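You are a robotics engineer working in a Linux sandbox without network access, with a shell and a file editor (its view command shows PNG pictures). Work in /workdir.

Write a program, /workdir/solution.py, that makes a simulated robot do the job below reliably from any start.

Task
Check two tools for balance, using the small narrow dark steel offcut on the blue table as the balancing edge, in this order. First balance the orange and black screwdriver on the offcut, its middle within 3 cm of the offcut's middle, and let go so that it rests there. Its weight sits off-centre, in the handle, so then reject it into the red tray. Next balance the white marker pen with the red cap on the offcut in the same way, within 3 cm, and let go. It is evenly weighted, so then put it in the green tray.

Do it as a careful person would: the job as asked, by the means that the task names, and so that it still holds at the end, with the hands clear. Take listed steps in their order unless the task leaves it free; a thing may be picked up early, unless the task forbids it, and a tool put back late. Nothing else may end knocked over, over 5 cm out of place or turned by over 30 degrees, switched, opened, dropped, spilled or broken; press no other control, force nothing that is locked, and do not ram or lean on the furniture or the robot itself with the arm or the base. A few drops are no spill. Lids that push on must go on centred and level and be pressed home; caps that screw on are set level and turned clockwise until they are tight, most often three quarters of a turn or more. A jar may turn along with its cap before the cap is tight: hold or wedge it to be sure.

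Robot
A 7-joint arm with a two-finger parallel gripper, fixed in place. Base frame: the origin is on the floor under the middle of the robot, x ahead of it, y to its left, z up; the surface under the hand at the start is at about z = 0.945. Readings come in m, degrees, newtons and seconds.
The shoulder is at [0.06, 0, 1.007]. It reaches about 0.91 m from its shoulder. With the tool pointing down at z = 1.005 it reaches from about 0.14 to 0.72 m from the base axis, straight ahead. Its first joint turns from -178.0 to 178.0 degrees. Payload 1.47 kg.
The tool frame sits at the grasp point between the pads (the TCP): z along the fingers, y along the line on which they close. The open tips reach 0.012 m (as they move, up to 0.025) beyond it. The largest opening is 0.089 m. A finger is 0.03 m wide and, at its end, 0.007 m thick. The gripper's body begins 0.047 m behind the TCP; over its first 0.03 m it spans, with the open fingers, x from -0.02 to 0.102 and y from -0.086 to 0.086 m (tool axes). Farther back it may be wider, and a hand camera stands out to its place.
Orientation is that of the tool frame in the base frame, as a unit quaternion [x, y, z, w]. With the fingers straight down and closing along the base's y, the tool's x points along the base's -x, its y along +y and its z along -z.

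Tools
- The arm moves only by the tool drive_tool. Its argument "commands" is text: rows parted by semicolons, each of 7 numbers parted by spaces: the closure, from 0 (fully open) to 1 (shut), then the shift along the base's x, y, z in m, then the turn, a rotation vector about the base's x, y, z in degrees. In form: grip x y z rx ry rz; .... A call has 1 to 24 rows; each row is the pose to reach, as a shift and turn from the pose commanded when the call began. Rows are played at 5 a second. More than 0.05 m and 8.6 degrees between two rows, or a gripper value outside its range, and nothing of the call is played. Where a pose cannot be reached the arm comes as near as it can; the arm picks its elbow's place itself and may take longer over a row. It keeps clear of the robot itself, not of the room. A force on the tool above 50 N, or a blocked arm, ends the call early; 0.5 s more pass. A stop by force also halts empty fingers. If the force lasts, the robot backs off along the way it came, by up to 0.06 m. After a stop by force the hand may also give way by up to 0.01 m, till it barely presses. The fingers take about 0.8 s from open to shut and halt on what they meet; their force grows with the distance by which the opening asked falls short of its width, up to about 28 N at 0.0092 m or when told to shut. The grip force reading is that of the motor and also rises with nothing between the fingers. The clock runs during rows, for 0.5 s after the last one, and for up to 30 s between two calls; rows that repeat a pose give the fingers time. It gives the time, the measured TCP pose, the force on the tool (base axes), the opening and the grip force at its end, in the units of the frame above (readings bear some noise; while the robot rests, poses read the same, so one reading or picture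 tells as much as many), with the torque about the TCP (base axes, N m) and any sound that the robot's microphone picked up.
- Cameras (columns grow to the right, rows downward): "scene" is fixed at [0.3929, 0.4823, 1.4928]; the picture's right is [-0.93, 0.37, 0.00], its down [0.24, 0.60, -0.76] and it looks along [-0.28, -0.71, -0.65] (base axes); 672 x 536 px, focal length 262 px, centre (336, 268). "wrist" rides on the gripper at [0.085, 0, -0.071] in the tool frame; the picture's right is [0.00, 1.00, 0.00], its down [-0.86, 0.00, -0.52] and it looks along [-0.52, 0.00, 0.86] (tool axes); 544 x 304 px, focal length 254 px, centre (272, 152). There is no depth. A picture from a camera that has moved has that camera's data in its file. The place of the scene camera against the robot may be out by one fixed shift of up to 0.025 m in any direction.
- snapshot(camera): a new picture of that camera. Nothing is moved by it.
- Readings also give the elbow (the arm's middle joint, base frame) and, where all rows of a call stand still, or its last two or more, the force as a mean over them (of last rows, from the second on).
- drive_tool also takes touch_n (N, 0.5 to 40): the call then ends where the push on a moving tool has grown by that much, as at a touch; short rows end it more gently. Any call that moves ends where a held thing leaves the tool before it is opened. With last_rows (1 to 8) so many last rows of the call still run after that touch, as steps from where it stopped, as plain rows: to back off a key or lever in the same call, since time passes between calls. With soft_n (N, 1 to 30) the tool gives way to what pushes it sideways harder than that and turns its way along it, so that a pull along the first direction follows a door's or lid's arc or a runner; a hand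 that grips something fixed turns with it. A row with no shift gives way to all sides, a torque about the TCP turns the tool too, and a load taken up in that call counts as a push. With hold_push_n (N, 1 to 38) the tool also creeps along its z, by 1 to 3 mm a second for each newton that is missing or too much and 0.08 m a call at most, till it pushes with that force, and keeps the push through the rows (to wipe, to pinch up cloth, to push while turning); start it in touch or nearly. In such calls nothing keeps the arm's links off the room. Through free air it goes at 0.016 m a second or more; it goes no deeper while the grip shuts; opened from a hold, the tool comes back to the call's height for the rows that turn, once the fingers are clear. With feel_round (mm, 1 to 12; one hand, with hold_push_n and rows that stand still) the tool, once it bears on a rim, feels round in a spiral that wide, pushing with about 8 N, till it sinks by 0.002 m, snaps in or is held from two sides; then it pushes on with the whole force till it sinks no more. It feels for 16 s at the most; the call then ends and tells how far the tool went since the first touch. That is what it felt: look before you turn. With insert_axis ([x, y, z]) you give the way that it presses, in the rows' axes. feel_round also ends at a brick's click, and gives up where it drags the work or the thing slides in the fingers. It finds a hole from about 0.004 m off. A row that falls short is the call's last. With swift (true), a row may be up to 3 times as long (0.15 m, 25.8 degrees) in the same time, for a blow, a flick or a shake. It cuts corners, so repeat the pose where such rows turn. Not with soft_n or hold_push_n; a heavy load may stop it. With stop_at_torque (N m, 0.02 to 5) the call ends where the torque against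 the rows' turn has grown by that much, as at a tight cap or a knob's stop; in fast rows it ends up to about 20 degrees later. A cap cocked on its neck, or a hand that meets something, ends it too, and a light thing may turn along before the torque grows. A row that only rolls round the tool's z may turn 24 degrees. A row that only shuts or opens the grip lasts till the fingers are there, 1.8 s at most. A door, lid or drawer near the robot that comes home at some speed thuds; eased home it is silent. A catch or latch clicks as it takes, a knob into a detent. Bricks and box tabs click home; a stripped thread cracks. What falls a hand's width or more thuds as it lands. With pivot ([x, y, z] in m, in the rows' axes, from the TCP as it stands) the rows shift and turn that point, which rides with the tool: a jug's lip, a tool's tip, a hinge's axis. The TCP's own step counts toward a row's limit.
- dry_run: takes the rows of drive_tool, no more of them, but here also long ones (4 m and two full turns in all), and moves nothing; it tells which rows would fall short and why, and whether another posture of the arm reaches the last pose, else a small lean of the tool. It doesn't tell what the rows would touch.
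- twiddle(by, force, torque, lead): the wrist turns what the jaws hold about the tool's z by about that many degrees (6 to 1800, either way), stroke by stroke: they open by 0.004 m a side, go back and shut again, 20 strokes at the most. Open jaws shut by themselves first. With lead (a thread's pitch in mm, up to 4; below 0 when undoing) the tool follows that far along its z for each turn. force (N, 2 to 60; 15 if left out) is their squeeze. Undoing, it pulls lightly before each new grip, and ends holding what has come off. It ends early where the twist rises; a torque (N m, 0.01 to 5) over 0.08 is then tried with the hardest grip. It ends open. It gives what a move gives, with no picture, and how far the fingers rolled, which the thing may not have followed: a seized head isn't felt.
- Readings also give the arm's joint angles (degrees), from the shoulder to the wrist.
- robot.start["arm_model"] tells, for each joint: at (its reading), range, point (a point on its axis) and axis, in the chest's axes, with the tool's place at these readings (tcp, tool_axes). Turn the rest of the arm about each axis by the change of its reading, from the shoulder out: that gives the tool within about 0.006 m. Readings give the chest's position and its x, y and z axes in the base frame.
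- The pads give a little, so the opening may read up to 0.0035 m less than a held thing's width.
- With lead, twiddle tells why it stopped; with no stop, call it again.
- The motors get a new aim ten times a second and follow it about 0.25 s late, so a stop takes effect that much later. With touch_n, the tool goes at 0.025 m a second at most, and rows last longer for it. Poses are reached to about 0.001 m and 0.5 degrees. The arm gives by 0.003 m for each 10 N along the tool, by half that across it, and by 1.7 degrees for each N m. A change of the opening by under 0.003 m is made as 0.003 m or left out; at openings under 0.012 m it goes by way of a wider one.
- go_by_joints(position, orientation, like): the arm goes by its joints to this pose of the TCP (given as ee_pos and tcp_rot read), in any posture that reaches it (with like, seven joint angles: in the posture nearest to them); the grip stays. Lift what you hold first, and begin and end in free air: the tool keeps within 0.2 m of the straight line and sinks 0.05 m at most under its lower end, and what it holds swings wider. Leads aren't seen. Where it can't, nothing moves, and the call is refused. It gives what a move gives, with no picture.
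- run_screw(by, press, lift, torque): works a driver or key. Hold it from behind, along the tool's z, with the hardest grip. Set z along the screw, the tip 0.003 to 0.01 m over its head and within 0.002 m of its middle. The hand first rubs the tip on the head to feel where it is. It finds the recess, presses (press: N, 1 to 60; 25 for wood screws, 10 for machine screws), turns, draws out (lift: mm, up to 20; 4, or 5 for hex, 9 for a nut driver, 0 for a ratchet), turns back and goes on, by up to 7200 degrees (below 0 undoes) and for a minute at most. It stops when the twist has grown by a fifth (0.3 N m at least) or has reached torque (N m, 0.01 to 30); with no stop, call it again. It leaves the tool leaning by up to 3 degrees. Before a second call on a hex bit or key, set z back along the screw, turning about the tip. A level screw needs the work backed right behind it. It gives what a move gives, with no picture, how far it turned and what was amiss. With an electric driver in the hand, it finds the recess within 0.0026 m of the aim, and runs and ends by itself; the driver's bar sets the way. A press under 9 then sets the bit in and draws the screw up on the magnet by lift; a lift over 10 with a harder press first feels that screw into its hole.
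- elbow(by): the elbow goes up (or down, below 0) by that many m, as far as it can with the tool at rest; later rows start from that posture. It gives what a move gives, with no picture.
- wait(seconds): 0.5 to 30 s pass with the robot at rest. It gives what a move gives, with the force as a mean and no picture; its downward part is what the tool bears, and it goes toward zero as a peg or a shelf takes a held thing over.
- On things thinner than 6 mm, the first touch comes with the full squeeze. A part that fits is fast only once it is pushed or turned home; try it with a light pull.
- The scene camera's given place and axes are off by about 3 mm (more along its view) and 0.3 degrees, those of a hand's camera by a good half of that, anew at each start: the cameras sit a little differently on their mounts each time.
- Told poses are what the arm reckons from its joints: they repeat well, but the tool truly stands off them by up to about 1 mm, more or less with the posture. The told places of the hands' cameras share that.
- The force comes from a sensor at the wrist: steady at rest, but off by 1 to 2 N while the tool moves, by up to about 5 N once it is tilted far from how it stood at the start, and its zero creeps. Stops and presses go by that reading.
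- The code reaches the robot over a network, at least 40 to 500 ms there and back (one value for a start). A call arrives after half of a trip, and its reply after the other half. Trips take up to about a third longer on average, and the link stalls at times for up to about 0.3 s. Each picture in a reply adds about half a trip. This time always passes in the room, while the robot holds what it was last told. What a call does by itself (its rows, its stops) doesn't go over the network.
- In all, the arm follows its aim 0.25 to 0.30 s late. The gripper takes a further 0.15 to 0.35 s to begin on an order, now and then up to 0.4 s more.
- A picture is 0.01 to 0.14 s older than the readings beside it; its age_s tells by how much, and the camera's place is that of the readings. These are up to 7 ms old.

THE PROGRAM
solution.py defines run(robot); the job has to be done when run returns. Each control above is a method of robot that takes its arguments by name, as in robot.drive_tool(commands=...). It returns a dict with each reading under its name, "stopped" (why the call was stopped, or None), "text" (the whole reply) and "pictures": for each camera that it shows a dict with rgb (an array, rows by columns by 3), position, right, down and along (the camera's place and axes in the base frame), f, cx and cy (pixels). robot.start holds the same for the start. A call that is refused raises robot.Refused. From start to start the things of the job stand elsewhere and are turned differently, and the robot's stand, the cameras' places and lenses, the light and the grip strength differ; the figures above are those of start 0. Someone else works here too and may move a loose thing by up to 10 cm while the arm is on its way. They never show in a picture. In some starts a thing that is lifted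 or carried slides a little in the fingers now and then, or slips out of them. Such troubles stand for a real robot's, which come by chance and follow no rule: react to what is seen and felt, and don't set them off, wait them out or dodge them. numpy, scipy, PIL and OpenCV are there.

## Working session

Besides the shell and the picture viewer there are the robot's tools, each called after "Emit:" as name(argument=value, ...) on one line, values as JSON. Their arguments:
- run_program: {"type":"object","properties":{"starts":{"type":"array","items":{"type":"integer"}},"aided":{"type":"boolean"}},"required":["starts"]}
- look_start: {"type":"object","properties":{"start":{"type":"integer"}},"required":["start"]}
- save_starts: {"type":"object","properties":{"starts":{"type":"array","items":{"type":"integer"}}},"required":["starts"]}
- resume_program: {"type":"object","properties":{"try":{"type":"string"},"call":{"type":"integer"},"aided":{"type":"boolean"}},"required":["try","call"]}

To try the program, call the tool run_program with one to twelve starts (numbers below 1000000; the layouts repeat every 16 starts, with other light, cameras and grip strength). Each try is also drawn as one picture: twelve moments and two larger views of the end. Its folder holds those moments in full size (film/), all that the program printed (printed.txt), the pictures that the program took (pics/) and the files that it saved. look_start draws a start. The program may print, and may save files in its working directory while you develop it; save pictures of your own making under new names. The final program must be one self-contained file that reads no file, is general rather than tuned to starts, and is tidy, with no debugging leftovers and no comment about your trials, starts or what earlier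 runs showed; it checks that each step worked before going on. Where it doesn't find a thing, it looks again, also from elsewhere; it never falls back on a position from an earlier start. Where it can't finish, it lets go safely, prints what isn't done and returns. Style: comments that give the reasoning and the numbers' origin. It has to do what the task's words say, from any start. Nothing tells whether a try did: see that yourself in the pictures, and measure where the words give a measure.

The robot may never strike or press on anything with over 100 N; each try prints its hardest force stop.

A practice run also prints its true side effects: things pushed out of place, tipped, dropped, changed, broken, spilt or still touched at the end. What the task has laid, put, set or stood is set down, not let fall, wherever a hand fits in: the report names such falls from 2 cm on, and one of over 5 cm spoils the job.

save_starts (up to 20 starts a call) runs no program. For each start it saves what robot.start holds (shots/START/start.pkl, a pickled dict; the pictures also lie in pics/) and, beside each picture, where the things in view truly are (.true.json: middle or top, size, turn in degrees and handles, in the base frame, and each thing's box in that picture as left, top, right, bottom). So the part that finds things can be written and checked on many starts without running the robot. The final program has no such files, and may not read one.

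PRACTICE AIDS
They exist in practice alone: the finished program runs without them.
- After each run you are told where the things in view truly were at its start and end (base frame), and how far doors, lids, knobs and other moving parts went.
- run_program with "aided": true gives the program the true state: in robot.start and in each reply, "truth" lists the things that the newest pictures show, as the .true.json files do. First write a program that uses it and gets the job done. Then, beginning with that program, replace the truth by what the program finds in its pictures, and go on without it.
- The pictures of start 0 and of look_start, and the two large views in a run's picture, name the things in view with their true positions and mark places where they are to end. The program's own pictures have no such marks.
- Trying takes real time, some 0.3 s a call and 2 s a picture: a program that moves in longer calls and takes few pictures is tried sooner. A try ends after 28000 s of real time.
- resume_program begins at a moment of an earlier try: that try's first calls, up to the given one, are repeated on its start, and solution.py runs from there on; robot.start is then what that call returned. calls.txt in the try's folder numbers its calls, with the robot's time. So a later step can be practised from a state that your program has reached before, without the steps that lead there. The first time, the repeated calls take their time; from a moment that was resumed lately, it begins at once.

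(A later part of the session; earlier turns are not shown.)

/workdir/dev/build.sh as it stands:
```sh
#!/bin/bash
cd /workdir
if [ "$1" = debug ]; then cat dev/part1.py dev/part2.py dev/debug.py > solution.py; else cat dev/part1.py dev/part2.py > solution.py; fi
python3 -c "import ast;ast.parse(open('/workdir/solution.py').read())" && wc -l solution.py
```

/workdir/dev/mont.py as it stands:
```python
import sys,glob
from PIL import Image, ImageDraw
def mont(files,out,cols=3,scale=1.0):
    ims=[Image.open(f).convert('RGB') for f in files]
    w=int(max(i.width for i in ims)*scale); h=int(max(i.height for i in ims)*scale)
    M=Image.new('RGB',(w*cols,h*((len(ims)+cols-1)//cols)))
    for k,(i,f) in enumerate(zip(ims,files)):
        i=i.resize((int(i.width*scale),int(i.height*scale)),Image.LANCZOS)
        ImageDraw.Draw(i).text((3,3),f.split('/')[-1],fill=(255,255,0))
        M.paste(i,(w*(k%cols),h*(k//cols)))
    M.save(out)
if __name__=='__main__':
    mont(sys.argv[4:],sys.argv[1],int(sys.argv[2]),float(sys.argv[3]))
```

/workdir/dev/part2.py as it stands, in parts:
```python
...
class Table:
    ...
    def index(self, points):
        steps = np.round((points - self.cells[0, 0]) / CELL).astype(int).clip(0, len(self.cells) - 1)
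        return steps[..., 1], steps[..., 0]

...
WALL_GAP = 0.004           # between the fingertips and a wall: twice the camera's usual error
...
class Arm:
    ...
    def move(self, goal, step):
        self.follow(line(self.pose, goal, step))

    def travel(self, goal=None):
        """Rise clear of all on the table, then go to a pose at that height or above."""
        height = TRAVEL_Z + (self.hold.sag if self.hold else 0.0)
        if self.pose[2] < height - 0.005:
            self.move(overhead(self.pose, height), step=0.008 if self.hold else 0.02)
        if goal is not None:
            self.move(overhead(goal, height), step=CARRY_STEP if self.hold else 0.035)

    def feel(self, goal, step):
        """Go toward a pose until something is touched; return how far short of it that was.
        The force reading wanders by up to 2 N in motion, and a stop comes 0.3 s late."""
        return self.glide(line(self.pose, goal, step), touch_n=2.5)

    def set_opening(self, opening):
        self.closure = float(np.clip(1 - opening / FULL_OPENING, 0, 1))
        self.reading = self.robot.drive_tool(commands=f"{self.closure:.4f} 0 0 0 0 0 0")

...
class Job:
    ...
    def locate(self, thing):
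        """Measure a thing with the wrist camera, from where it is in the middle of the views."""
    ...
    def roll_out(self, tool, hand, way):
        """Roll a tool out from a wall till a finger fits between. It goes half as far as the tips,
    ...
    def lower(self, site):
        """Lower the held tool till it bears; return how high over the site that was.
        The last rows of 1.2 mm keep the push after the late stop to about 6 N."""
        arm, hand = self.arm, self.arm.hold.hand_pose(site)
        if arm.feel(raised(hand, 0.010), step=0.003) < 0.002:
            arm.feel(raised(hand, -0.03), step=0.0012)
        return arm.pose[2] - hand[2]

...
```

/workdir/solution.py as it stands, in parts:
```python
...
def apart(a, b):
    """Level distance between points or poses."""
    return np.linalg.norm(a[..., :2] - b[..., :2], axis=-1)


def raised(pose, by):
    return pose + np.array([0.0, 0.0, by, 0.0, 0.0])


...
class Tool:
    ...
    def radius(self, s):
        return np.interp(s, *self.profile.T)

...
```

```bash
cd /workdir; sed -n 420,700p dev/part2.py; cat dev/debug.py; cat dev/mklast.sh; cat dev/brief.sh; cat dev/sum.py
```

```text
        self.bias = (seen - pose)[:3] @ hand_axes(self.pose)

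    def view(self):
        """The wrist camera's view without the fingers. A held tool is measured in it, in case it
        has slid, and is blanked out too."""
        hand = self.pose
        slices = hand[:3] + finger_slices(self.reading["opening"], FINGER_OUTLINE[:, 0]) @ hand_axes(hand).T
        fingers = [np.vstack(pair) for finger in slices for pair in zip(finger, finger[1:])]
        view = View(self.robot.snapshot(camera="wrist")["pictures"]["wrist"]).without(fingers, margin=5)
        if not self.hold:
            return view
        self.hold = self.first_hold.after_sliding(hand, view, self.bias)
        shown = self.hold.tool_pose(hand) + [*(hand_axes(hand) @ self.bias), 0, 0]
        return view.without(self.hold.tool.pieces(shown), margin=6)

    def scene(self):
        """The scene camera's view, with the hand back where it began and so out of the way."""
        home = np.array([*self.robot.start["ee_pos"], 0.0, self.pose[4]])
        self.travel(home + [0, 0, 0, azimuth(home), 0])
        return View(self.robot.snapshot(camera="scene")["pictures"]["scene"])


# ---------------------------------------------------------------------------------------------
# The job
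# ---------------------------------------------------------------------------------------------

STEPS = [(SCREWDRIVER, OFFCUT), (SCREWDRIVER, RED_TRAY), (MARKER, OFFCUT), (MARKER, GREEN_TRAY)]
ATTEMPTS = 9  # a step may meet a moved thing, several slips and a wall, one after another
SIGHT = np.array([-0.45, 0.0, 0.893])  # in the tool frame: into the picture, clear of the fingers


def scene_leads(view):
    """Points where each thing may be, the likeliest first."""
    leads = {}
    for thing in THINGS:
        fits = [fit for fit in search(thing, [view]) if merit(fit) > 0.2]
        leads[thing] = [fit.pose[:3] for fit in fits]
        if fits:
            view = view.without(thing.pieces(fits[0].pose), margin=1)
    return leads


class Job:
    def __init__(self, robot):
        scene = View(robot.start["pictures"]["scene"])
        self.robot, self.arm = robot, Arm(robot)
        self.hints = {thing: points[0] for thing, points in scene_leads(scene).items() if points}
        self.table = Table(scene, [self.hints[tray] for tray in TRAYS if tray in self.hints])
        self.tried = []  # the hold and stance of each pick in this step

    def look(self, thing, point, distance):
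        """Take two views of a point from side by side; tell whether they show the thing."""
        arm = self.arm
        if arm.hold:  # the tool stays level, and wide of the point so as not to hide it
            yaw = azimuth(point) + twist(arm.pose)
            pose, side = np.array([0, 0, 0, yaw, np.clip(arm.hold.lean, *PITCH_RANGE)]), 0.075
        else:  # from afar the arm needs the lean, which also turns the camera straight down
            lean = CAMERA_LEAN * ramp(apart(point, SHOULDER), 0.3, 0.55)
            pose, side = np.array([0, 0, 0, azimuth(point), lean]), 0.05
        spots = [point - hand_axes(pose) @ (CAMERA_AT + distance * SIGHT + [0, y, 0]) for y in (-side, side)]
        if arm.hold:
            spots = [self.table.inland(spot) for spot in spots]
            arm.travel(self.table.inland(arm.pose))
        views = []
        for spot in sorted(spots, key=lambda spot: apart(spot, arm.pose)):
            arm.travel(np.array([*spot, *pose[3:]]))
            views.append(arm.view())
        found = self.table.update(views, point, thing, arm.hold and arm.hold.tool)
        self.hints.update({each: self.table.poses[each][:3] for each in found})
        return thing in found

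    def leads(self, thing):
        """Points to look at: where it was last seen, where the scene camera sees it now, and
        where a search of the whole table from higher up shows it."""
        if thing in self.hints:
            yield self.hints[thing]
        yield from scene_leads(self.arm.scene())[thing]
        coarse = slice(None, None, round(0.2 / CELL))
        points = self.table.cells[coarse, coarse][self.table.on_table[coarse, coarse]]
        points = points[apart(points, SHOULDER) < WORK_RADIUS - 0.1]
        for point in points[np.argsort(azimuth(points))]:
            if self.look(thing, point, 0.33):
                yield self.hints[thing]

    def locate(self, thing):
        """Measure a thing with the wrist camera, from where it is in the middle of the views."""
        distance = 0.33 if thing in TRAYS and not self.arm.hold else 0.22
        for point in self.leads(thing):
            for _ in range(3):
                if not self.look(thing, np.array([*point[:2], TABLE_Z + thing.rest_height]), distance):
                    break
                if apart(self.hints[thing], point) < CENTRED:
                    return
                point = self.hints[thing]
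        raise Setback(f"the {thing.name} is nowhere to be seen")

    def pick(self, hold, stance):
        arm, tool = self.arm, hold.tool
        self.tried.append((hold, stance))
        arm.travel(stance.hand)
        arm.set_opening(stance.opening)
        blocked = arm.feel(raised(stance.hand, HOVER), step=0.005) > 0.004
        # Someone may have moved it while the hand was on its way.
        fit = refine(tool, [arm.view()], stance.site)
        if fit.quality < 0.4 or apart(fit.pose, stance.site) > 0.006 or abs(fit.pose[3] - stance.site[3]) > 4 * DEG:
            raise Setback(f"the {tool.name} has moved")
        if blocked or arm.feel(stance.hand, step=0.003) > hold.grip.sink - 0.002:
            raise Setback(f"the fingers met something by the {tool.name}")
        arm.set_opening(0.0)
        # The pads give by up to 3.5 mm, and the handle's width varies by 3 mm as it lies.
        if not max(EMPTY, hold.grip.width - 0.007) < arm.reading["opening"] < hold.grip.width + 0.005:
            arm.set_opening(stance.opening)
            raise Setback(f"the fingers did not close on the {tool.name}")
        del self.table.poses[tool]
        arm.take(hold)
        arm.move(raised(stance.hand, HOVER), step=0.008)
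        arm.view()

    def roll_out(self, tool, hand, way):
        """Roll a tool out from a wall till a finger fits between. It goes half as far as the tips,
        which must not run off its top, so a stroke uses a share of their reach over it. The shares
        vary: the marker falls back from its clip unless one stroke takes it all the way over."""
        arm, places = self.arm, []
        arm.travel(hand)
        arm.set_opening(0.0)
        for share in (0.6, 0.8, 0.8, 0.8, 0.5, 0.6, 0.85, 0.85, 0.75, 0.45, 0.85, 0.85):
            if arm.feel(raised(hand, 0.012), step=0.005) > 0.004:
                return  # on the wall's top
            places += [fit.pose @ way for fit in search(tool, [arm.view()], hand, 0.08)[:1]]
            if not places or places[-1] - places[0] > 0.025:
                return
            if not 0.001 < arm.feel(raised(hand, -0.004), step=0.0012) < 0.009:
                return  # on the wall's top, or beside the tool
            reach = tool.radius(tool.balance_at) - WALL_GAP + max(0.0, places[-1] - places[0])
            pressed = raised(arm.pose, -0.001)  # 1 mm past the touch they press with 3 N
            arm.move(pressed, step=0.001)
            arm.move(pressed + 2 * share * reach * way, step=0.002)
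            arm.move(raised(arm.pose, 0.012), step=0.004)

    def lower(self, site):
        """Lower the held tool till it bears; return how high over the site that was.
        The last rows of 1.2 mm keep the push after the late stop to about 6 N."""
        arm, hand = self.arm, self.arm.hold.hand_pose(site)
        if arm.feel(raised(hand, 0.010), step=0.003) < 0.002:
            arm.feel(raised(hand, -0.03), step=0.0012)
        return arm.pose[2] - hand[2]

    def let_go(self, opening):
        arm = self.arm
        self.hints[arm.hold.tool] = arm.hold.tool_pose(arm.pose)[:3]
        arm.hold = None
        arm.set_opening(opening)
        arm.move(overhead(arm.pose, arm.pose[2] + HOVER), step=0.006)

    def place(self, target):
        arm, table = self.arm, self.table
        for again in range(3):
            if again:
                self.locate(target)
            base = table.poses[target]
            stance = set_down_stance(table, arm.hold, target, arm.hold.tool_pose(arm.pose)[3])
            if not stance:
                break
            hover = raised(stance.hand, HOVER)
            arm.follow(plan_carry(table, arm.hold, arm.pose, hover))
            if arm.feel(hover, step=0.005) > 0.004:
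                continue
            # The tool may have slid on the way, or someone may have moved the target.
            fit = refine(target, [arm.view()], base)
            if fit.seen > 0.2 and (fit.quality < 0.3 or apart(fit.pose, base) > 2 * target.blur):
                continue
            arm.move(raised(arm.hold.hand_pose(stance.site), HOVER), step=0.005)
            # Higher, it bears on something else; lower, there is nothing under it.
            if -0.015 < self.lower(stance.site) < 0.010:
                self.let_go(stance.opening)
                return
        raise Setback(f"the {arm.hold.tool.name} could not be laid on the {target.name}")

    def free_hand(self):
        """Rise and open. A tool that is still held is first laid back where it came from."""
        arm = self.arm
        if arm.hold:
            origin = self.tried[-1][1]
            with contextlib.suppress(Setback):
                arm.travel(arm.hold.hand_pose(origin.site))
            with contextlib.suppress(Setback):
                if arm.hold:
                    self.lower(origin.site)
                    self.let_go(origin.opening)
        arm.travel()
        arm.set_opening(FULL_OPENING)

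    def check(self, tool, target):
        """Leave the tool to itself for a while, then see that it lies as the task asks."""
        self.free_hand()
        self.arm.reading = self.robot.wait(seconds=2)
        self.locate(tool)
        if self.table.ground(tool)[0] is not target or self.table.flat_pose(tool) is None:
            raise Setback(f"the {tool.name} does not lie flat on the {target.name}")
        if target is OFFCUT and apart(self.table.poses[tool], self.table.poses[target]) > BALANCE_LIMIT:
            raise Setback(f"the {tool.name} is too far from the offcut's middle")

    def transfer(self, tool, target):
        self.arm.unwind()
        # The trays are measured even where they are only in the way.
        for tray in TRAYS:
            if tray not in self.table.poses and tray is not target:
                self.locate(tray)
        self.locate(target)
        self.locate(tool)
        if target not in self.table.poses:
            raise Setback(f"the {target.name} has moved")
        hold, stance = plan_pick(self.table, tool, target, self.tried)
        stroke = plan_stroke(self.table, tool) if stance.cost > GRAZE else None
        if stroke:
            self.roll_out(tool, *stroke)
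            raise Setback(f"the {tool.name} had to be rolled out from a wall first")
        try:
            self.pick(hold, stance)
            self.place(target)
        except Slip:
            self.hints[tool] = self.arm.pose[:3]  # a move ends where the tool leaves the hand
            self.tried.pop()  # any grip may slip, so this is no reason to take a worse one
            raise
        self.check(tool, target)

    def do(self, tool, target):
        """One step, begun again after each setback; tell whether it was done."""
        self.tried = []
        for _ in range(ATTEMPTS):
            try:
                self.free_hand()
                self.transfer(tool, target)
                return True
            except (Setback, self.robot.Refused) as why:
                print(f"{tool.name} to {target.name}: {why}")
        return False


def run(robot):
    job = Job(robot)
    for number, (tool, target) in enumerate(STEPS):
        if not job.do(tool, target):
            print("Not done: " + ", ".join(f"{a.name} to {b.name}" for a, b in STEPS[number:]))
            break
    with contextlib.suppress(Setback, robot.Refused):
        job.free_hand()
        job.arm.unwind()


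# ===================== development logging (not part of the final program) =====================
import time as _time, traceback as _tb
_N = {'cross screwdriver': SCREWDRIVER, 'marker pen': MARKER, 'steel offcut': OFFCUT, 'red scrap tray': RED_TRAY, 'green finished work tray': GREEN_TRAY}
_truth = {}
_log = None
_raw = {}
_pic = [None]
_held = []
_calls = [0, 0.0]
np.set_printoptions(precision=3, suppress=True, linewidth=170)
def LOG(*a):
    print('[%3d %5.1f]' % tuple(_calls), *a, file=_log, flush=True)
def _take(r):
    for t in r.get('truth') or []:
        th = _N.get(t['name'])
        if th:
            new = np.array([*t['centre'], t['yaw'] * DEG, t.get('tilt', 0)])
            if th in _truth and isinstance(th, Box) and apart(new, _truth[th]) > 0.002:
                LOG('TRUTH moved', th.name, (new - _truth[th])[:4])
            _truth[th] = new; _raw[th] = t
class _Proxy:
    def __init__(s, r):
        s._r = r; s.start = r.start; s.Refused = r.Refused; _take(r.start)
    def __getattr__(s, k):
        f = getattr(s._r, k)
        def g(**kw):
            _calls[0] += 1
            r = f(**kw); _take(r)
            if k == 'snapshot': _pic[0] = r['pictures'].get('wrist')
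            _calls[1] = r.get('t', _calls[1])
            if r.get('stopped'): LOG('  stop:', r['stopped'][:70], 'z %.4f' % r['ee_pos'][2], 'F', r['force'])
            for line in r['text'].split('\n'):
                if 'sound' in line or 'heard' in line or 'thud' in line: LOG('  ', line[:150])
            return r
        return g
def _err(th, pose):
    if th not in _truth: return '-'
    t = _truth[th]; d = pose[:3] - t[:3]
    dy = wrap(pose[3] - t[3]) if isinstance(th, Tool) else wrap(2 * (pose[3] - t[3])) / 2
    return 'err along %.1f lat %.1f z %.1f yaw %.1f (tilt %.1f)' % (d @ direction(t[3]) * 1e3, d @ direction(t[3] + np.pi / 2) * 1e3, d[2] * 1e3, dy / DEG, t[4])
def _wrap(cls, name, after=None, before=None):
    f = getattr(cls, name)
    def g(self, *a, **k):
        b = before(self, *a, **k) if before else None
        r = f(self, *a, **k)
        if after: after(self, r, *a, **k)
        return r
    setattr(cls, name, g)
def _desc(p): return '(%.3f %.3f %.4f yaw %.0f pitch %.1f)' % (*p[:3], wrap(p[3]) / DEG, p[4] / DEG)
_wrap(Job, 'locate', lambda s, r, th: LOG('located', th.name, _desc(s.table.poses[th]), _err(th, s.table.poses[th])))
_wrap(Job, 'look', lambda s, r, th, p, d: LOG('  look', th.name, p, d, r, 'q', np.round(s.arm.reading['joint angles']).astype(int)))
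_wrap(Job, 'transfer', before=lambda s, a, b: LOG('=== transfer', a.name, '->', b.name))
_wrap(Job, 'pick', lambda s, r, h, st: LOG('picked; opening', s.arm.reading['opening'], 'force', s.arm.reading['grasp_force'], 'q', np.round(s.arm.reading['joint angles']).astype(int)),
      before=lambda s, h, st: LOG('plan grip %.3f sign %d lean %.0f cost %.1f open %.4f' % (h.grip.at, h.sign, h.lean / DEG, st.cost, st.opening), _desc(st.hand), 'gap %.1f' % (1e3 * s.table.clearance(st.hand[:3] + hand_points(st.opening) @ hand_axes(st.hand).T, h.tool, st.site).min())))
_wrap(Job, 'lower', lambda s, r, st: LOG('lowered: %.1f mm high' % (r * 1e3), _desc(st), 'q', np.round(s.arm.reading['joint angles']).astype(int)))
def _view(s, r):
    if s.hold:
        h = s.hold
        if h.tool in _truth:
            LOG('  TRUE middle', (_truth[h.tool][:3] - s.pose[:3]) @ hand_axes(s.pose) * 1e3, 'foot/top', _raw[h.tool].get('foot_top_z'))
            _held.append(dict(pic=dict(_pic[0]), hand=s.pose, opening=s.reading['opening'], tool=h.tool.name, grip=h.grip.at, sign=h.sign, lean=h.lean, middle=h.middle, truth=_raw[h.tool], call=_calls[0], t=_calls[1]))
        LOG('  held: middle', s.hold.middle * 1e3, 'lean %.1f' % (s.hold.lean / DEG), 'open', s.reading['opening'], _err(s.hold.tool, s.hold.tool_pose(s.pose)))
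_wrap(Arm, 'view', _view)
def _checked(s, r, tool, target):
    t = _truth
    LOG('CHECK ok', tool.name, target.name, 'est off %.1f' % (1e3 * apart(s.table.poses[tool], s.table.poses[target])),
        ('true off %.1f z %.4f tilt %.1f' % (1e3 * apart(t[tool], t[target]), t[tool][2], t[tool][4])) if tool in t and target in t else '')
_wrap(Job, 'check', _checked)
_pc = plan_carry
def plan_carry(table, hold, start, goal):
    w = _pc(table, hold, start, goal)
    low = (w[:, None, :3] + hold.tool_points() @ hand_axes(w).transpose(0, 2, 1))[..., 2].min(1) - TABLE_Z
    LOG('carry', ' '.join('%.0f' % (1e3 * z) for z in low))
    return w
_sds = set_down_stance
def set_down_stance(table, hold, target, yaw):
    st = _sds(table, hold, target, yaw)
    if st and hold.tool not in table.poses:
        pts = np.vstack([hand_points(st.opening), hold.tool_points()])
        LOG('set-down cost %.1f open %.4f rel %.0f off %.1f gap %.1f' % (st.cost, st.opening, wrap(st.site[3] - table.poses[target][3]) / DEG, 1e3 * apart(st.site, table.poses[target]), 1e3 * table.clearance(st.hand[:3] + pts @ hand_axes(st.hand).T, hold.tool, st.site).min()))
    return st
_si = Setback.__init__
Setback.__init__ = lambda s, why: (LOG('SETBACK', why), _si(s, why))[1]
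_run = run
def run(robot):
    global _log
    _log = open('log.txt', 'w')
    try:
        _run(_Proxy(robot))
    except Exception:
        LOG(_tb.format_exc()); raise
    if _held: __import__('pickle').dump(_held, open('held.pkl', 'wb'))
    LOG('end, cpu %.0f' % _time.process_time())
#!/bin/bash
# usage: mklast.sh rundir firststep
cd /workdir
cat dev/part1.py dev/part2.py dev/debug.py dev/last.py > solution.py
python3 - "$1" "$2" <<'PY' >> solution.py
import sys,base64
d=sys.argv[1]
print('FIRST =',sys.argv[2])
print('SCENE_JSON =',repr(open(d+'/pics/000_scene.json').read()))
print('SCENE_PNG =',repr(base64.b64encode(open(d+'/pics/000_scene.png','rb').read()).decode()))
PY
#!/bin/bash
# brief view of logs
for d in "$@"; do echo "##### $d"; grep -e plan -e set-down -e lowered -e carry -e SETBACK -e CHECK -e 'TRUTH' -e picked -e Error -e 'end,' -e False $d/log.txt | sed -e 's/ q \[.*//' -e 's/(0\.[0-9]* *-*0\.[0-9]* [01]\.[0-9]* /(/' | cut -c1-125; done
import sys,re,glob
for d in sorted(glob.glob(sys.argv[1])):
    L=open(d+'/log.txt').read()
    f=lambda p:' '.join(re.findall(p,L))
    print(d[5:],'| off',f(r'CHECK ok \D+offcut est off \S+ true off (\S+)') or f(r'CHECK ok \D+offcut est off (\S+)'),'| low',f(r'lowered: (\S+)'),'| pickgap',f(r'plan grip.* gap (\d+|-\S+)'),'| setgap',f(r'set-down.* gap (\d+|-\S+)'),'| grips',f(r'plan grip (\S+)'),'| F',f(r'look (\w+).*False'),'|',f(r'TRUTH moved (.*)'), f(r'(Error.*)'))
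```

```bash
cd /workdir; ls runs | tail -8; d=$(ls -d runs/031_*); cat $d/log.txt | cut -c1-170 | head -120; ls $d/pics | head -60; cat dev/last.py
```

```text
029_start20
029_start26
029_start31
029_start51
029_start61
029_start71
030_start20
031_start20
[  1 215.3] === transfer marker pen -> offcut
[  7 221.5]   look red tray [ 0.244 -0.313  0.975] 0.33 True q [-58 -17   5  97   1  92   6]
[  7 221.5] located red tray (0.245 -0.326 0.9750 yaw 131 pitch 0.0) err along 0.0 lat 2.4 z 0.0 yaw -0.2 (tilt 0.0)
[ 11 228.0]   look green tray [ 0.566 -0.592  0.965] 0.33 True q [-49  26   7  58  -6  66   7]
[ 11 228.0] located green tray (0.567 -0.603 0.9650 yaw 153 pitch 0.0) err along -1.1 lat -1.8 z 0.0 yaw 0.4 (tilt 0.0)
[ 15 236.1]   look offcut [ 0.463 -0.001  0.95 ] 0.22 True q [-31 -32  30 128  17  68  -8]
[ 15 236.1] located offcut (0.460 -0.015 0.9500 yaw 96 pitch 0.0) err along 2.6 lat 0.5 z 0.0 yaw -0.3 (tilt 0.0)
[ 19 242.4]   look marker pen [ 0.66  -0.065  0.954] 0.22 True q [-42  -8  29 120  12  37 -14]
[ 19 242.4] located marker pen (0.672 -0.095 0.9537 yaw -135 pitch 0.4) err along -3.3 lat -0.6 z -0.3 yaw -0.2 (tilt 18.0)
[ 19 242.4] PUSH (0.664 -0.087 0.9869 yaw -45 pitch 0.0) [-0.704  0.71  -0.     0.     0.   ]
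[ 23 252.5]    sees [] [0.67, -0.098, 0.954] 18
[ 23 252.5] SETBACK the marker pen had to be rolled out from a wall first
[ 25 256.8] === transfer marker pen -> offcut
[ 31 264.3]   look offcut [ 0.46  -0.015  0.95 ] 0.22 True q [ -5 -28   9 129   3  67   4]
[ 31 264.3] located offcut (0.461 -0.016 0.9500 yaw 95 pitch 0.0) err along 2.5 lat 0.2 z 0.0 yaw -0.7 (tilt 0.0)
[ 35 269.6]   look marker pen [ 0.672 -0.095  0.954] 0.22 True q [-14  -4   0 117   5  36 -10]
[ 35 269.6] located marker pen (0.672 -0.095 0.9540 yaw -135 pitch 1.0) err along -3.2 lat -0.5 z 0.0 yaw -0.2 (tilt 18.0)
[ 35 269.6] PUSH (0.664 -0.087 0.9869 yaw -45 pitch 0.0) [-0.704  0.71  -0.     0.     0.   ]
[ 39 278.9]    sees [] [0.67, -0.098, 0.954] 18
[ 39 278.9] SETBACK the marker pen had to be rolled out from a wall first
[ 41 283.1] === transfer marker pen -> offcut
[ 47 290.5]   look offcut [ 0.461 -0.016  0.95 ] 0.22 True q [ -6 -28   9 128   4  66   4]
[ 47 290.5] located offcut (0.460 -0.015 0.9500 yaw 96 pitch 0.0) err along 2.6 lat 0.4 z 0.0 yaw -0.2 (tilt 0.0)
[ 51 295.7]   look marker pen [ 0.672 -0.095  0.954] 0.22 True q [-15  -4   0 117   5  36  -9]
[ 51 295.7] located marker pen (0.672 -0.095 0.9539 yaw -135 pitch 0.8) err along -3.3 lat -0.4 z -0.1 yaw -0.2 (tilt 18.0)
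[ 51 295.7] PUSH (0.664 -0.087 0.9869 yaw -45 pitch 0.0) [-0.705  0.71  -0.     0.     0.   ]
[ 55 305.2]    sees [('(0.666 -0.090 0.9538 yaw -134 pitch 0.0)', np.float64(0.41), np.float64(0.87))] [0.67, -0.098, 0.954] 18
[ 56 309.4]   stop: stopped in row 14: the force on the tool changed by as much as was ask z 0.9865 F [-0.4, 0.1, 0.7]
[ 59 312.1]    at (0.660 -0.084 0.9865 yaw -45 pitch -0.2) F [-0.6, -0.3, 3.9] marker [0.668, -0.096, 0.954] 0
[ 62 315.4]    sees [('(0.666 -0.090 0.9538 yaw -135 pitch 0.0)', np.float64(0.41), np.float64(0.87))] [0.668, -0.096, 0.954] 0
[ 63 319.6]   stop: stopped in row 14: the force on the tool changed by as much as was ask z 0.9864 F [-0.3, 0.0, 0.6]
[ 66 322.5]    at (0.659 -0.083 0.9866 yaw -45 pitch 0.2) F [-0.1, -0.1, 4.0] marker [0.665, -0.093, 0.953] 24
[ 69 325.9]    sees [('(0.667 -0.091 0.9538 yaw -136 pitch 0.0)', np.float64(0.59), np.float64(0.87))] [0.664, -0.092, 0.953] 36
[ 70 330.0]   stop: stopped in row 14: the force on the tool changed by as much as was ask z 0.9863 F [-0.3, 0.1, 0.6]
[ 73 332.8]    at (0.659 -0.083 0.9867 yaw -45 pitch 0.4) F [1.0, -0.3, 4.1] marker [0.662, -0.09, 0.953] 60
[ 76 336.2]    sees [('(0.667 -0.091 0.9538 yaw -136 pitch 0.0)', np.float64(0.58), np.float64(0.87))] [0.664, -0.092, 0.953] 36
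[ 77 340.4]   stop: stopped in row 13: the force on the tool changed by as much as was ask z 0.9863 F [-0.5, 0.1, 0.4]
[ 80 343.4]    at (0.660 -0.082 0.9865 yaw -45 pitch 0.6) F [-0.4, -1.4, 5.0] marker [0.662, -0.09, 0.953] 60
[ 83 346.8]    sees [('(0.667 -0.090 0.9538 yaw -135 pitch 0.0)', np.float64(0.41), np.float64(0.87))] [0.67, -0.098, 0.954] 18
[ 84 350.9]   stop: stopped in row 14: the force on the tool changed by as much as was ask z 0.9865 F [-0.4, 0.2, 0.3]
[ 87 353.7]    at (0.661 -0.084 0.9865 yaw -45 pitch 0.0) F [-0.8, 0.0, 3.6] marker [0.669, -0.096, 0.954] 4
[ 90 357.1]    sees [('(0.667 -0.090 0.9538 yaw -135 pitch 0.0)', np.float64(0.41), np.float64(0.87))] [0.668, -0.096, 0.954] 0
[ 91 361.2]   stop: stopped in row 14: the force on the tool changed by as much as was ask z 0.9865 F [-0.6, 0.3, 0.6]
[ 94 364.1]    at (0.659 -0.083 0.9867 yaw -45 pitch -0.3) F [-0.2, -0.2, 3.8] marker [0.666, -0.094, 0.953] 22
[ 97 367.4]    sees [('(0.670 -0.093 0.9538 yaw -135 pitch 0.0)', np.float64(0.45), np.float64(0.9))] [0.666, -0.094, 0.954] 18
[ 98 371.5]   stop: stopped in row 14: the force on the tool changed by as much as was ask z 0.9865 F [-0.5, 0.3, 0.8]
[101 374.6]    at (0.659 -0.082 0.9863 yaw -45 pitch 0.2) F [-0.2, 0.0, 4.1] marker [0.663, -0.091, 0.953] 46
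[104 377.9]    sees [('(0.666 -0.089 0.9538 yaw -136 pitch 0.0)', np.float64(0.57), np.float64(0.85))] [0.663, -0.09, 0.953] 54
[105 382.1]   stop: stopped in row 14: the force on the tool changed by as much as was ask z 0.9864 F [-0.2, 0.4, 0.5]
[108 385.4]    at (0.657 -0.080 0.9880 yaw -45 pitch -0.0) F [-0.1, 0.7, 5.1] marker [0.659, -0.087, 0.954] 88
[111 389.0]    sees [('(0.666 -0.090 0.9538 yaw -134 pitch 0.0)', np.float64(0.42), np.float64(0.87))] [0.67, -0.098, 0.954] 18
[112 393.0]   stop: stopped in row 13: the force on the tool changed by as much as was ask z 0.9863 F [-0.5, 0.1, 0.6]
[115 395.9]    at (0.659 -0.081 0.9862 yaw -45 pitch 0.4) F [-0.5, 0.7, 3.6] marker [0.667, -0.095, 0.954] 9
[118 399.1]    sees [('(0.669 -0.093 0.9538 yaw -135 pitch 0.0)', np.float64(0.45), np.float64(0.9))] [0.666, -0.094, 0.954] 18
[119 403.2]   stop: stopped in row 13: the force on the tool changed by as much as was ask z 0.9865 F [-0.1, 0.2, 0.7]
[122 405.9]    at (0.662 -0.085 0.9865 yaw -45 pitch 0.1) F [-1.2, -0.4, 4.3] marker [0.665, -0.093, 0.953] 30
[125 409.0]    sees [('(0.667 -0.091 0.9538 yaw -136 pitch 0.0)', np.float64(0.61), np.float64(0.87))] [0.664, -0.092, 0.953] 36
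[126 413.2]   stop: stopped in row 14: the force on the tool changed by as much as was ask z 0.9864 F [-0.5, 0.2, 0.6]
[129 416.2]    at (0.659 -0.082 0.9868 yaw -45 pitch 0.2) F [1.0, -0.1, 3.8] marker [0.662, -0.09, 0.953] 60
[132 419.8]    sees [] [0.669, -0.098, 0.954] 18
[133 423.7]   stop: stopped in row 13: the force on the tool changed by as much as was ask z 0.9865 F [-0.3, 0.4, 0.7]
[136 426.8]    at (0.658 -0.081 0.9862 yaw -45 pitch 0.1) F [-0.5, 0.5, 3.6] marker [0.666, -0.095, 0.954] 9
[137 428.8] SETBACK the marker pen had to be rolled out from a wall first
[139 432.5] === transfer marker pen -> offcut
[145 440.7]   look offcut [ 0.46  -0.015  0.95 ] 0.22 True q [ -5 -28   9 129   3  66   5]
[145 440.7] located offcut (0.461 -0.015 0.9500 yaw 96 pitch 0.0) err along 2.7 lat 0.1 z 0.0 yaw -0.3 (tilt 0.0)
[149 445.9]   look marker pen [ 0.672 -0.095  0.954] 0.22 True q [-14  -4  -1 117   6  36 -10]
[149 445.9] located marker pen (0.668 -0.092 0.9538 yaw -135 pitch 0.8) err along -3.4 lat 0.2 z -0.2 yaw -0.4 (tilt 18.0)
[149 445.9] PUSH (0.660 -0.084 0.9869 yaw -45 pitch 0.0) [-0.702  0.712 -0.     0.     0.   ]
[153 456.0]    sees [] [0.65, 0.002, 0.955] 72
[153 456.0] SETBACK the marker pen had to be rolled out from a wall first
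[155 460.1] === transfer marker pen -> green tray
[161 468.8]   look green tray [ 0.567 -0.603  0.965] 0.33 True q [-44  27 -17  57  12  66  -9]
[161 468.8] located green tray (0.567 -0.603 0.9650 yaw 153 pitch 0.0) err along -1.2 lat -2.0 z 0.0 yaw 0.2 (tilt 0.0)
[165 476.3]   look marker pen [ 0.668 -0.092  0.954] 0.22 True q [-12  -5  10 118  -4  36   8]
[169 480.8]   look marker pen [0.652 0.005 0.954] 0.22 True q [ -8 -10  14 122  -1  37   7]
[169 480.8] located marker pen (0.652 0.005 0.9534 yaw -147 pitch 0.0) err along -2.7 lat -1.3 z -1.6 yaw 0.3 (tilt 72.0)
[169 480.8] plan grip 0.000 sign -1 lean 32 cost 1.2 open 0.0360 (0.649 0.003 0.9774 yaw 33 pitch 32.0) gap 52.9
[178 496.3]   TRUE middle [-11.815  -0.721  18.913] foot/top [0.972, 0.998]
[178 496.3]   held: middle [-10.339   0.     21.362] lean 32.0 open 0.0168 err along -2.5 lat 0.7 z -1.3 yaw -0.5 (tilt 67.0)
[178 496.3] picked; opening 0.0168 force 27.5 q [ -8   6   4 113  31  39 -58]
[178 496.3] set-down cost 0.5 open 0.0360 rel -10 off 30.0 gap 28.3
[178 496.3] carry 30 30 30 30 37 37 46 61 76 76 76 76 76 76 77 77 77 77 77 77 77 77 68 53 52 52 52 52 52 52 52 52
[182 507.3]   TRUE middle [-14.06   -0.3    22.581] foot/top [0.966, 1.003]
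[182 507.3]   held: middle [-10.339   0.     21.362] lean 32.0 open 0.0168 err along -2.5 lat 0.3 z 3.0 yaw 1.1 (tilt 70.0)
[185 513.5]   stop: stopped in row 8: the force on the tool changed by as much as was aske z 0.9856 F [-0.2, -0.1, 1.0]
[185 513.5] lowered: 4.2 mm high (0.540 -0.589 0.9578 yaw 143 pitch 0.0) q [-40  39 -20  73  31  42 -33]
[194 527.3]   look marker pen [ 0.539 -0.59   0.954] 0.22 True q [-24  27 -30  80  15  46  -4]
[194 527.3] located marker pen (0.540 -0.586 0.9579 yaw 143 pitch 0.5) err along -1.5 lat -2.0 z -1.1 yaw 0.4 (tilt 72.0)
[194 527.3] CHECK ok marker pen green tray est off 31.8 true off 31.9 z 0.9590 tilt 72.0
[197 534.8] end, cpu 23
146_wrist.json
146_wrist.png
152_wrist.json
152_wrist.png
154_wrist.json
154_wrist.png
156_wrist.json
156_wrist.png
158_wrist.json
158_wrist.png
161_wrist.json
161_wrist.png
163_wrist.json
163_wrist.png
165_wrist.json
165_wrist.png
167_wrist.json
167_wrist.png
172_wrist.json
172_wrist.png
179_wrist.json
179_wrist.png
181_wrist.json
181_wrist.png
183_wrist.json
183_wrist.png
185_wrist.json
185_wrist.png
190_wrist.json
190_wrist.png
196_wrist.json
196_wrist.png
199_wrist.json
199_wrist.png
201_wrist.json
201_wrist.png
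203_wrist.json
203_wrist.png
207_wrist.json
207_wrist.png
212_wrist.json
212_wrist.png
215_wrist.json
215_wrist.png
219_wrist.json
219_wrist.png
223_wrist.json
223_wrist.png
227_wrist.json
227_wrist.png
230_wrist.json
230_wrist.png
235_wrist.json
235_wrist.png
238_wrist.json
238_wrist.png
242_wrist.json
242_wrist.png
245_wrist.json
245_wrist.png

# dev harness: resume in mid-job and do the given steps only
def _run(robot):
    robot.start = dict(robot.start)
    scene = load_scene()
    robot.start['pictures'] = dict(scene=scene)
    job = Job(robot)
    for tool, target in STEPS[FIRST:]:
        job.do(tool, target)
    job.free_hand(); job.arm.unwind()
def load_scene():
    import json
    from PIL import Image
    p = json.loads(SCENE_JSON)
    import base64, io
    p['rgb'] = np.array(Image.open(io.BytesIO(base64.b64decode(SCENE_PNG))).convert('RGB'))
    return p
```

```bash
cd /workdir; d=$(ls -d runs/031_*); python3 dev/mont.py /tmp/m.png 3 1 $d/pics/{152,154,156,172,179,185}_wrist.png 2>&1 | tail -2; grep -n -e snapshot $d/calls.txt | sed -n 25,50p | cut -c1-100
```

```text
76:76 139.1 s snapshot
81:81 147.5 s snapshot
83:83 149.4 s snapshot
85:85 154.9 s snapshot
87:87 156.8 s snapshot
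91:91 166.4 s snapshot
94:94 171.6 s snapshot
96:96 173.7 s snapshot
100:100 181.1 s snapshot
104:104 188.5 s snapshot
114:114 206.6 s snapshot
116:116 208.8 s snapshot
121:121 220.0 s snapshot
123:123 221.8 s snapshot
125:125 226.4 s snapshot
127:127 228.3 s snapshot
129:129 233.7 s snapshot
131:131 236.4 s snapshot
133:133 240.8 s snapshot
135:135 242.7 s snapshot
139:139 252.8 s snapshot
145:145 262.6 s snapshot
147:147 264.6 s snapshot
149:149 268.0 s snapshot
151:151 269.9 s snapshot
155:155 279.2 s snapshot
```

View /tmp/m.png

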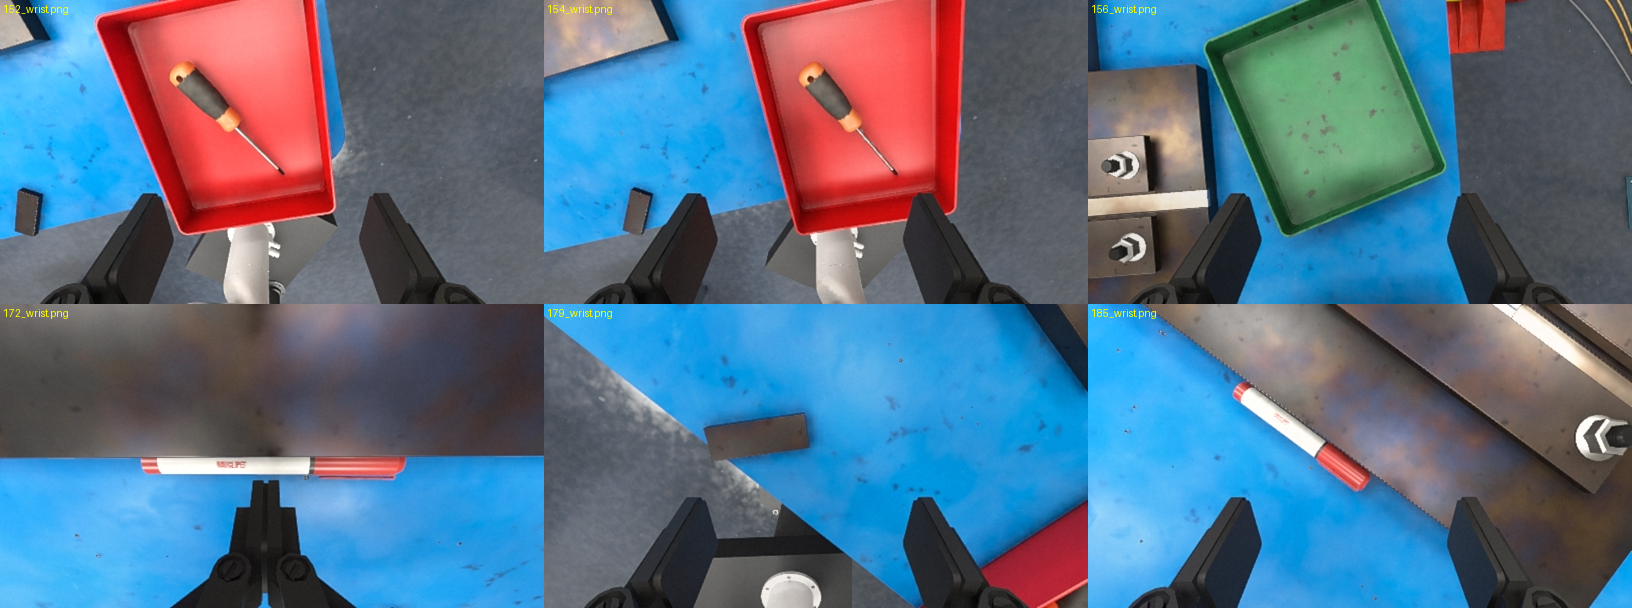

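```bash
cd /workdir; python3 - <<'EOF'
s=open('dev/part2.py').read()
a=s.index("    def roll_out(self")
b=s.index("    def lower(self")
new='''    def roll_out(self, tool, hand, way):
        """Roll a tool out from a wall till a finger fits between. It goes half as far as the tips,
        which must not run off its top, so a stroke uses a share of their reach over it. The shares
        vary: the marker falls back from its clip unless one stroke takes it all the way over."""
        arm, first = self.arm, self.table.poses[tool]
        for share in (0.7, 0.7, 0.85, 0.85, 0.5, 0.85, 0.85, 0.85):
            gained = (self.table.poses[tool] - first) @ way
            if gained > 0.018 or apart(self.table.poses[tool], first) > 0.03:
                return
            arm.travel(hand)
            arm.set_opening(0.0)
            arm.feel(raised(hand, 0.012), step=0.005)
            if arm.reading["stopped"] or not 0.001 < arm.feel(raised(hand, -0.004), step=0.0012) < 0.009:
                return  # on the wall's top, or beside the tool
            reach = tool.radius(tool.balance_at) - WALL_GAP + max(0.0, gained)
            pressed = raised(arm.pose, -0.001)  # 1 mm past the touch they press with 3 N
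            arm.move(pressed, step=0.001)
            arm.move(pressed + 2 * share * reach * way, step=0.002)
            arm.move(raised(arm.pose, 0.012), step=0.004)
            self.locate(tool)

'''
open('dev/part2.py','w').write(s[:a]+new+s[b:])
EOF
cat >> dev/last.py <<'EOF'
EOF
grep -n "PUSH\|sees" -r dev/*.py | head; dev/mklast.sh runs/029_start20 2; python3 -c "import ast;ast.parse(open('/workdir/solution.py').read())"
```

```text
dev/part2.py:271:        # The camera sees, and a lean can level, a weight that sags on the camera's side.
dev/part2.py:492:        """Points to look at: where it was last seen, where the scene camera sees it now, and
dev/part2_v3.py:247:        # The camera sees, and a lean can level, a weight that sags on the camera's side.
dev/part2_v3.py:449:        """Points to look at: where it was last seen, where the scene camera sees it now, and
dev/sol.py:701:        # The camera sees, and a lean can level, a weight that sags on the camera's side.
dev/sol.py:920:        """Points to look at: where it was last seen, where the scene camera sees it now, and
dev/wall.py:3:_wrap(Job, 'roll_out', before=lambda s, p, q: LOG('PUSH', p, q))
```

Emit:
resume_program(try="029_start20", call=116, aided=true)

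```text
start 20: the program ran to its end; ended at 472 s after 151 calls; force stops 0; side effects: none; picture: runs/032_start20/film.png
truly, at the start (base frame, m): cross screwdriver middle [0.725, 0.211, 0.96], turned -135.0 degrees; steel offcut middle [0.461, -0.018, 0.95], turned 95.0 degrees; red scrap tray middle [0.243, -0.328, 0.975], turned -49.0 degrees; marker pen middle [0.658, -0.08, 0.954], turned -135.0 degrees; green finished work tray middle [0.565, -0.604, 0.965], turned 153.0 degrees; flange nut middle [0.634, -0.322, 0.99], turned -135.0 degrees; flange nut middle [0.704, -0.393, 0.99], turned -135.0 degrees; clamp bar middle [0.767, -0.189, 0.978], turned -135.0 degrees; steel coupon middle [0.775, -0.198, 0.971], turned -135.0 degrees
truly, at the end (base frame, m): cross screwdriver middle [0.241, -0.317, 0.964], turned 161.0 degrees; steel offcut middle [0.461, -0.018, 0.95], turned 96.0 degrees; red scrap tray middle [0.243, -0.328, 0.975], turned -49.0 degrees; marker pen middle [0.538, -0.589, 0.958], turned 144.0 degrees; green finished work tray middle [0.565, -0.604, 0.965], turned 153.0 degrees; flange nut middle [0.634, -0.322, 0.99], turned -135.0 degrees; flange nut middle [0.704, -0.393, 0.99], turned -135.0 degrees; clamp bar middle [0.767, -0.189, 0.978], turned -135.0 degrees; steel clamping fixture middle [0.802, -0.225, 0.976], turned -135.0 degrees; steel coupon middle [0.828, -0.251, 0.971], turned -135.0 degrees
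marker pen to offcut: the marker pen had to be rolled out from a wall first
marker pen to offcut: the marker pen slipped out of the fingers
```

```bash
cd /workdir; grep -v "  look" runs/032_start20/log.txt | cut -c1-160
```

```text
[  1 214.9] === transfer marker pen -> offcut
[  7 221.0] located red tray (0.244 -0.326 0.9750 yaw 131 pitch 0.0) err along -0.5 lat 2.4 z 0.0 yaw -0.2 (tilt 0.0)
[ 11 227.8] located green tray (0.567 -0.603 0.9650 yaw 153 pitch 0.0) err along -1.1 lat -1.7 z 0.0 yaw 0.4 (tilt 0.0)
[ 15 235.1] located offcut (0.460 -0.016 0.9500 yaw 96 pitch 0.0) err along 2.4 lat 0.3 z 0.0 yaw -0.1 (tilt 0.0)
[ 19 240.6] located marker pen (0.672 -0.095 0.9546 yaw -135 pitch 0.8) err along -3.1 lat -0.7 z 0.6 yaw -0.3 (tilt 18.0)
[ 23 254.6]   stop: stopped in row 14: the force on the tool changed by as much as was ask z 0.9866 F [-0.2, 0.3, 0.6]
[ 31 265.0] located marker pen (0.670 -0.093 0.9541 yaw -135 pitch 0.6) err along -3.1 lat -0.5 z 0.1 yaw -0.4 (tilt 0.0)
[ 35 277.1]   stop: stopped in row 14: the force on the tool changed by as much as was ask z 0.9864 F [-0.3, 0.2, 0.5]
[ 43 287.8] located marker pen (0.666 -0.090 0.9529 yaw -135 pitch -0.7) err along -3.3 lat -0.0 z -0.1 yaw -0.3 (tilt 36.0)
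[ 47 299.7]   stop: stopped in row 14: the force on the tool changed by as much as was ask z 0.9864 F [-0.4, 0.0, 0.8]
[ 55 311.5] located marker pen (0.658 -0.081 0.9542 yaw -137 pitch 0.9) err along -2.8 lat -1.6 z 0.2 yaw -0.5 (tilt 108.0)
[ 55 311.5] SETBACK the marker pen had to be rolled out from a wall first
[ 56 315.0] === transfer marker pen -> offcut
[ 62 322.6] located offcut (0.460 -0.015 0.9500 yaw 96 pitch 0.0) err along 2.6 lat 0.4 z 0.0 yaw -0.3 (tilt 0.0)
[ 66 327.7] located marker pen (0.658 -0.081 0.9551 yaw -137 pitch 1.6) err along -2.8 lat -1.5 z 1.1 yaw -0.6 (tilt 108.0)
[ 66 327.7] plan grip 0.000 sign -1 lean 0 cost 5.6 open 0.0250 (0.658 -0.081 0.9727 yaw 43 pitch 0.0) gap 4.4
[ 75 344.7]   TRUE middle [-3.932 -0.182 18.207] foot/top [0.969, 0.999]
[ 75 344.7]   held: middle [-0.  -0.  18.9] lean 0.0 open 0.0168 err along -3.9 lat 0.2 z -0.7 yaw -0.5 (tilt 117.0)
[ 75 344.7] picked; opening 0.0168 force 27.3 q [-10  26   4  76  -2  78 -50]
[ 75 344.7] set-down cost 0.0 open 0.0360 rel 90 off 0.0 gap 135.3
[ 75 344.7] carry 35 35 32 33 34 35 36 37 38 39 40 40
[ 76 348.5]   stop: stopped in row 12: the held thing left the tool; the commanded pose is z 1.0131 F [-0.7, 0.2, 0.1]
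[ 76 348.5] SETBACK the marker pen slipped out of the fingers
[ 78 352.2] === transfer marker pen -> offcut
[ 84 358.3] located offcut (0.461 -0.016 0.9500 yaw 95 pitch 0.0) err along 2.4 lat 0.1 z 0.0 yaw -0.9 (tilt 0.0)
[ 88 363.0] located marker pen (0.482 0.000 0.9622 yaw -178 pitch 8.8) err along -1.7 lat -4.1 z 0.2 yaw 0.7 (tilt 171.0)
[ 88 363.0] plan grip 0.000 sign -1 lean 0 cost 0.0 open 0.0360 (0.485 0.000 0.9808 yaw 2 pitch -8.8) gap 113.0
[ 97 378.1]   TRUE middle [-2.604  1.123 18.845] foot/top [0.972, 1.014]
[ 97 378.1]   held: middle [ 0.   0.  18.9] lean 0.0 open 0.0168 err along -2.6 lat -1.1 z -0.5 yaw -0.2 (tilt 163.0)
[ 97 378.1] picked; opening 0.0168 force 27.6 q [ -1  -3   2 111   0  81  -2]
[ 97 378.1] set-down cost 0.0 open 0.0360 rel 90 off 0.0 gap 135.3
[ 97 378.1] carry 29 33 37 40 40 40 40
[100 381.9]   TRUE middle [-2.033  0.613 18.604] foot/top [0.982, 1.006]
[100 381.9]   held: middle [ 0.   0.  18.9] lean 0.0 open 0.0168 err along -2.0 lat -0.6 z -0.3 yaw 0.3 (tilt 165.0)
[103 388.7]   stop: stopped in row 11: the force on the tool changed by as much as was ask z 0.9823 F [-0.3, 0.4, 0.5]
[103 388.7] lowered: -0.4 mm high (0.461 -0.016 0.9638 yaw -175 pitch 0.0) q [ -2 -13   0 128   0  65  -7]
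[112 401.6] located marker pen (0.461 -0.012 0.9631 yaw -175 pitch 0.0) err along -1.1 lat -3.9 z -0.9 yaw -0.0 (tilt 162.0)
[112 401.6] CHECK ok marker pen offcut est off 3.4 true off 2.2 z 0.9640 tilt 162.0
[113 404.2] === transfer marker pen -> green tray
[119 412.8] located green tray (0.566 -0.602 0.9650 yaw 153 pitch 0.0) err along -0.5 lat -2.0 z 0.0 yaw 0.4 (tilt 0.0)
[123 419.9] located marker pen (0.460 -0.012 0.9626 yaw -175 pitch 0.2) err along -0.8 lat -4.0 z -1.4 yaw 0.1 (tilt 162.0)
[123 419.9] plan grip 0.000 sign -1 lean 32 cost 1.1 open 0.0360 (0.458 -0.012 0.9874 yaw 5 pitch 32.0) gap 150.5
[132 435.2]   TRUE middle [-11.456   0.578  21.848] foot/top [0.981, 1.006]
[132 435.2]   held: middle [-10.339  -0.     21.362] lean 32.0 open 0.0168 err along -0.7 lat -0.6 z 1.0 yaw -0.6 (tilt 160.0)
[132 435.2] picked; opening 0.0168 force 27.7 q [ -1 -38  -2 154   6  32 -13]
[132 435.2] set-down cost 0.4 open 0.0360 rel -10 off 30.0 gap 28.3
[132 435.2] carry 40 40 40 39 39 39 39 39 44 59 74 76 77 77 77 77 77 77 77 77 77 77 77 62 52 52 52 52 52 52 52
[136 445.2]   TRUE middle [-11.71    0.673  21.694] foot/top [0.975, 1.0]
[136 445.2]   held: middle [-10.339   0.     21.362] lean 32.0 open 0.0168 err along -1.0 lat -0.7 z 1.0 yaw -0.4 (tilt 160.0)
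[139 452.5]   stop: stopped in row 12: the force on the tool changed by as much as was ask z 0.9817 F [-0.4, 0.1, 1.0]
[139 452.5] lowered: 0.3 mm high (0.540 -0.589 0.9578 yaw 143 pitch 0.0) q [-34  40 -28  73  38  43 -37]
[148 465.7] located marker pen (0.541 -0.587 0.9572 yaw 144 pitch -0.2) err along -1.3 lat -3.2 z -0.8 yaw 0.3 (tilt 162.0)
[148 465.7] CHECK ok marker pen green tray est off 30.6 true off 30.9 z 0.9580 tilt 162.0
[151 471.7] end, cpu 25
```

```bash
cd /workdir; dev/build.sh debug
```

```text
1210 solution.py
```

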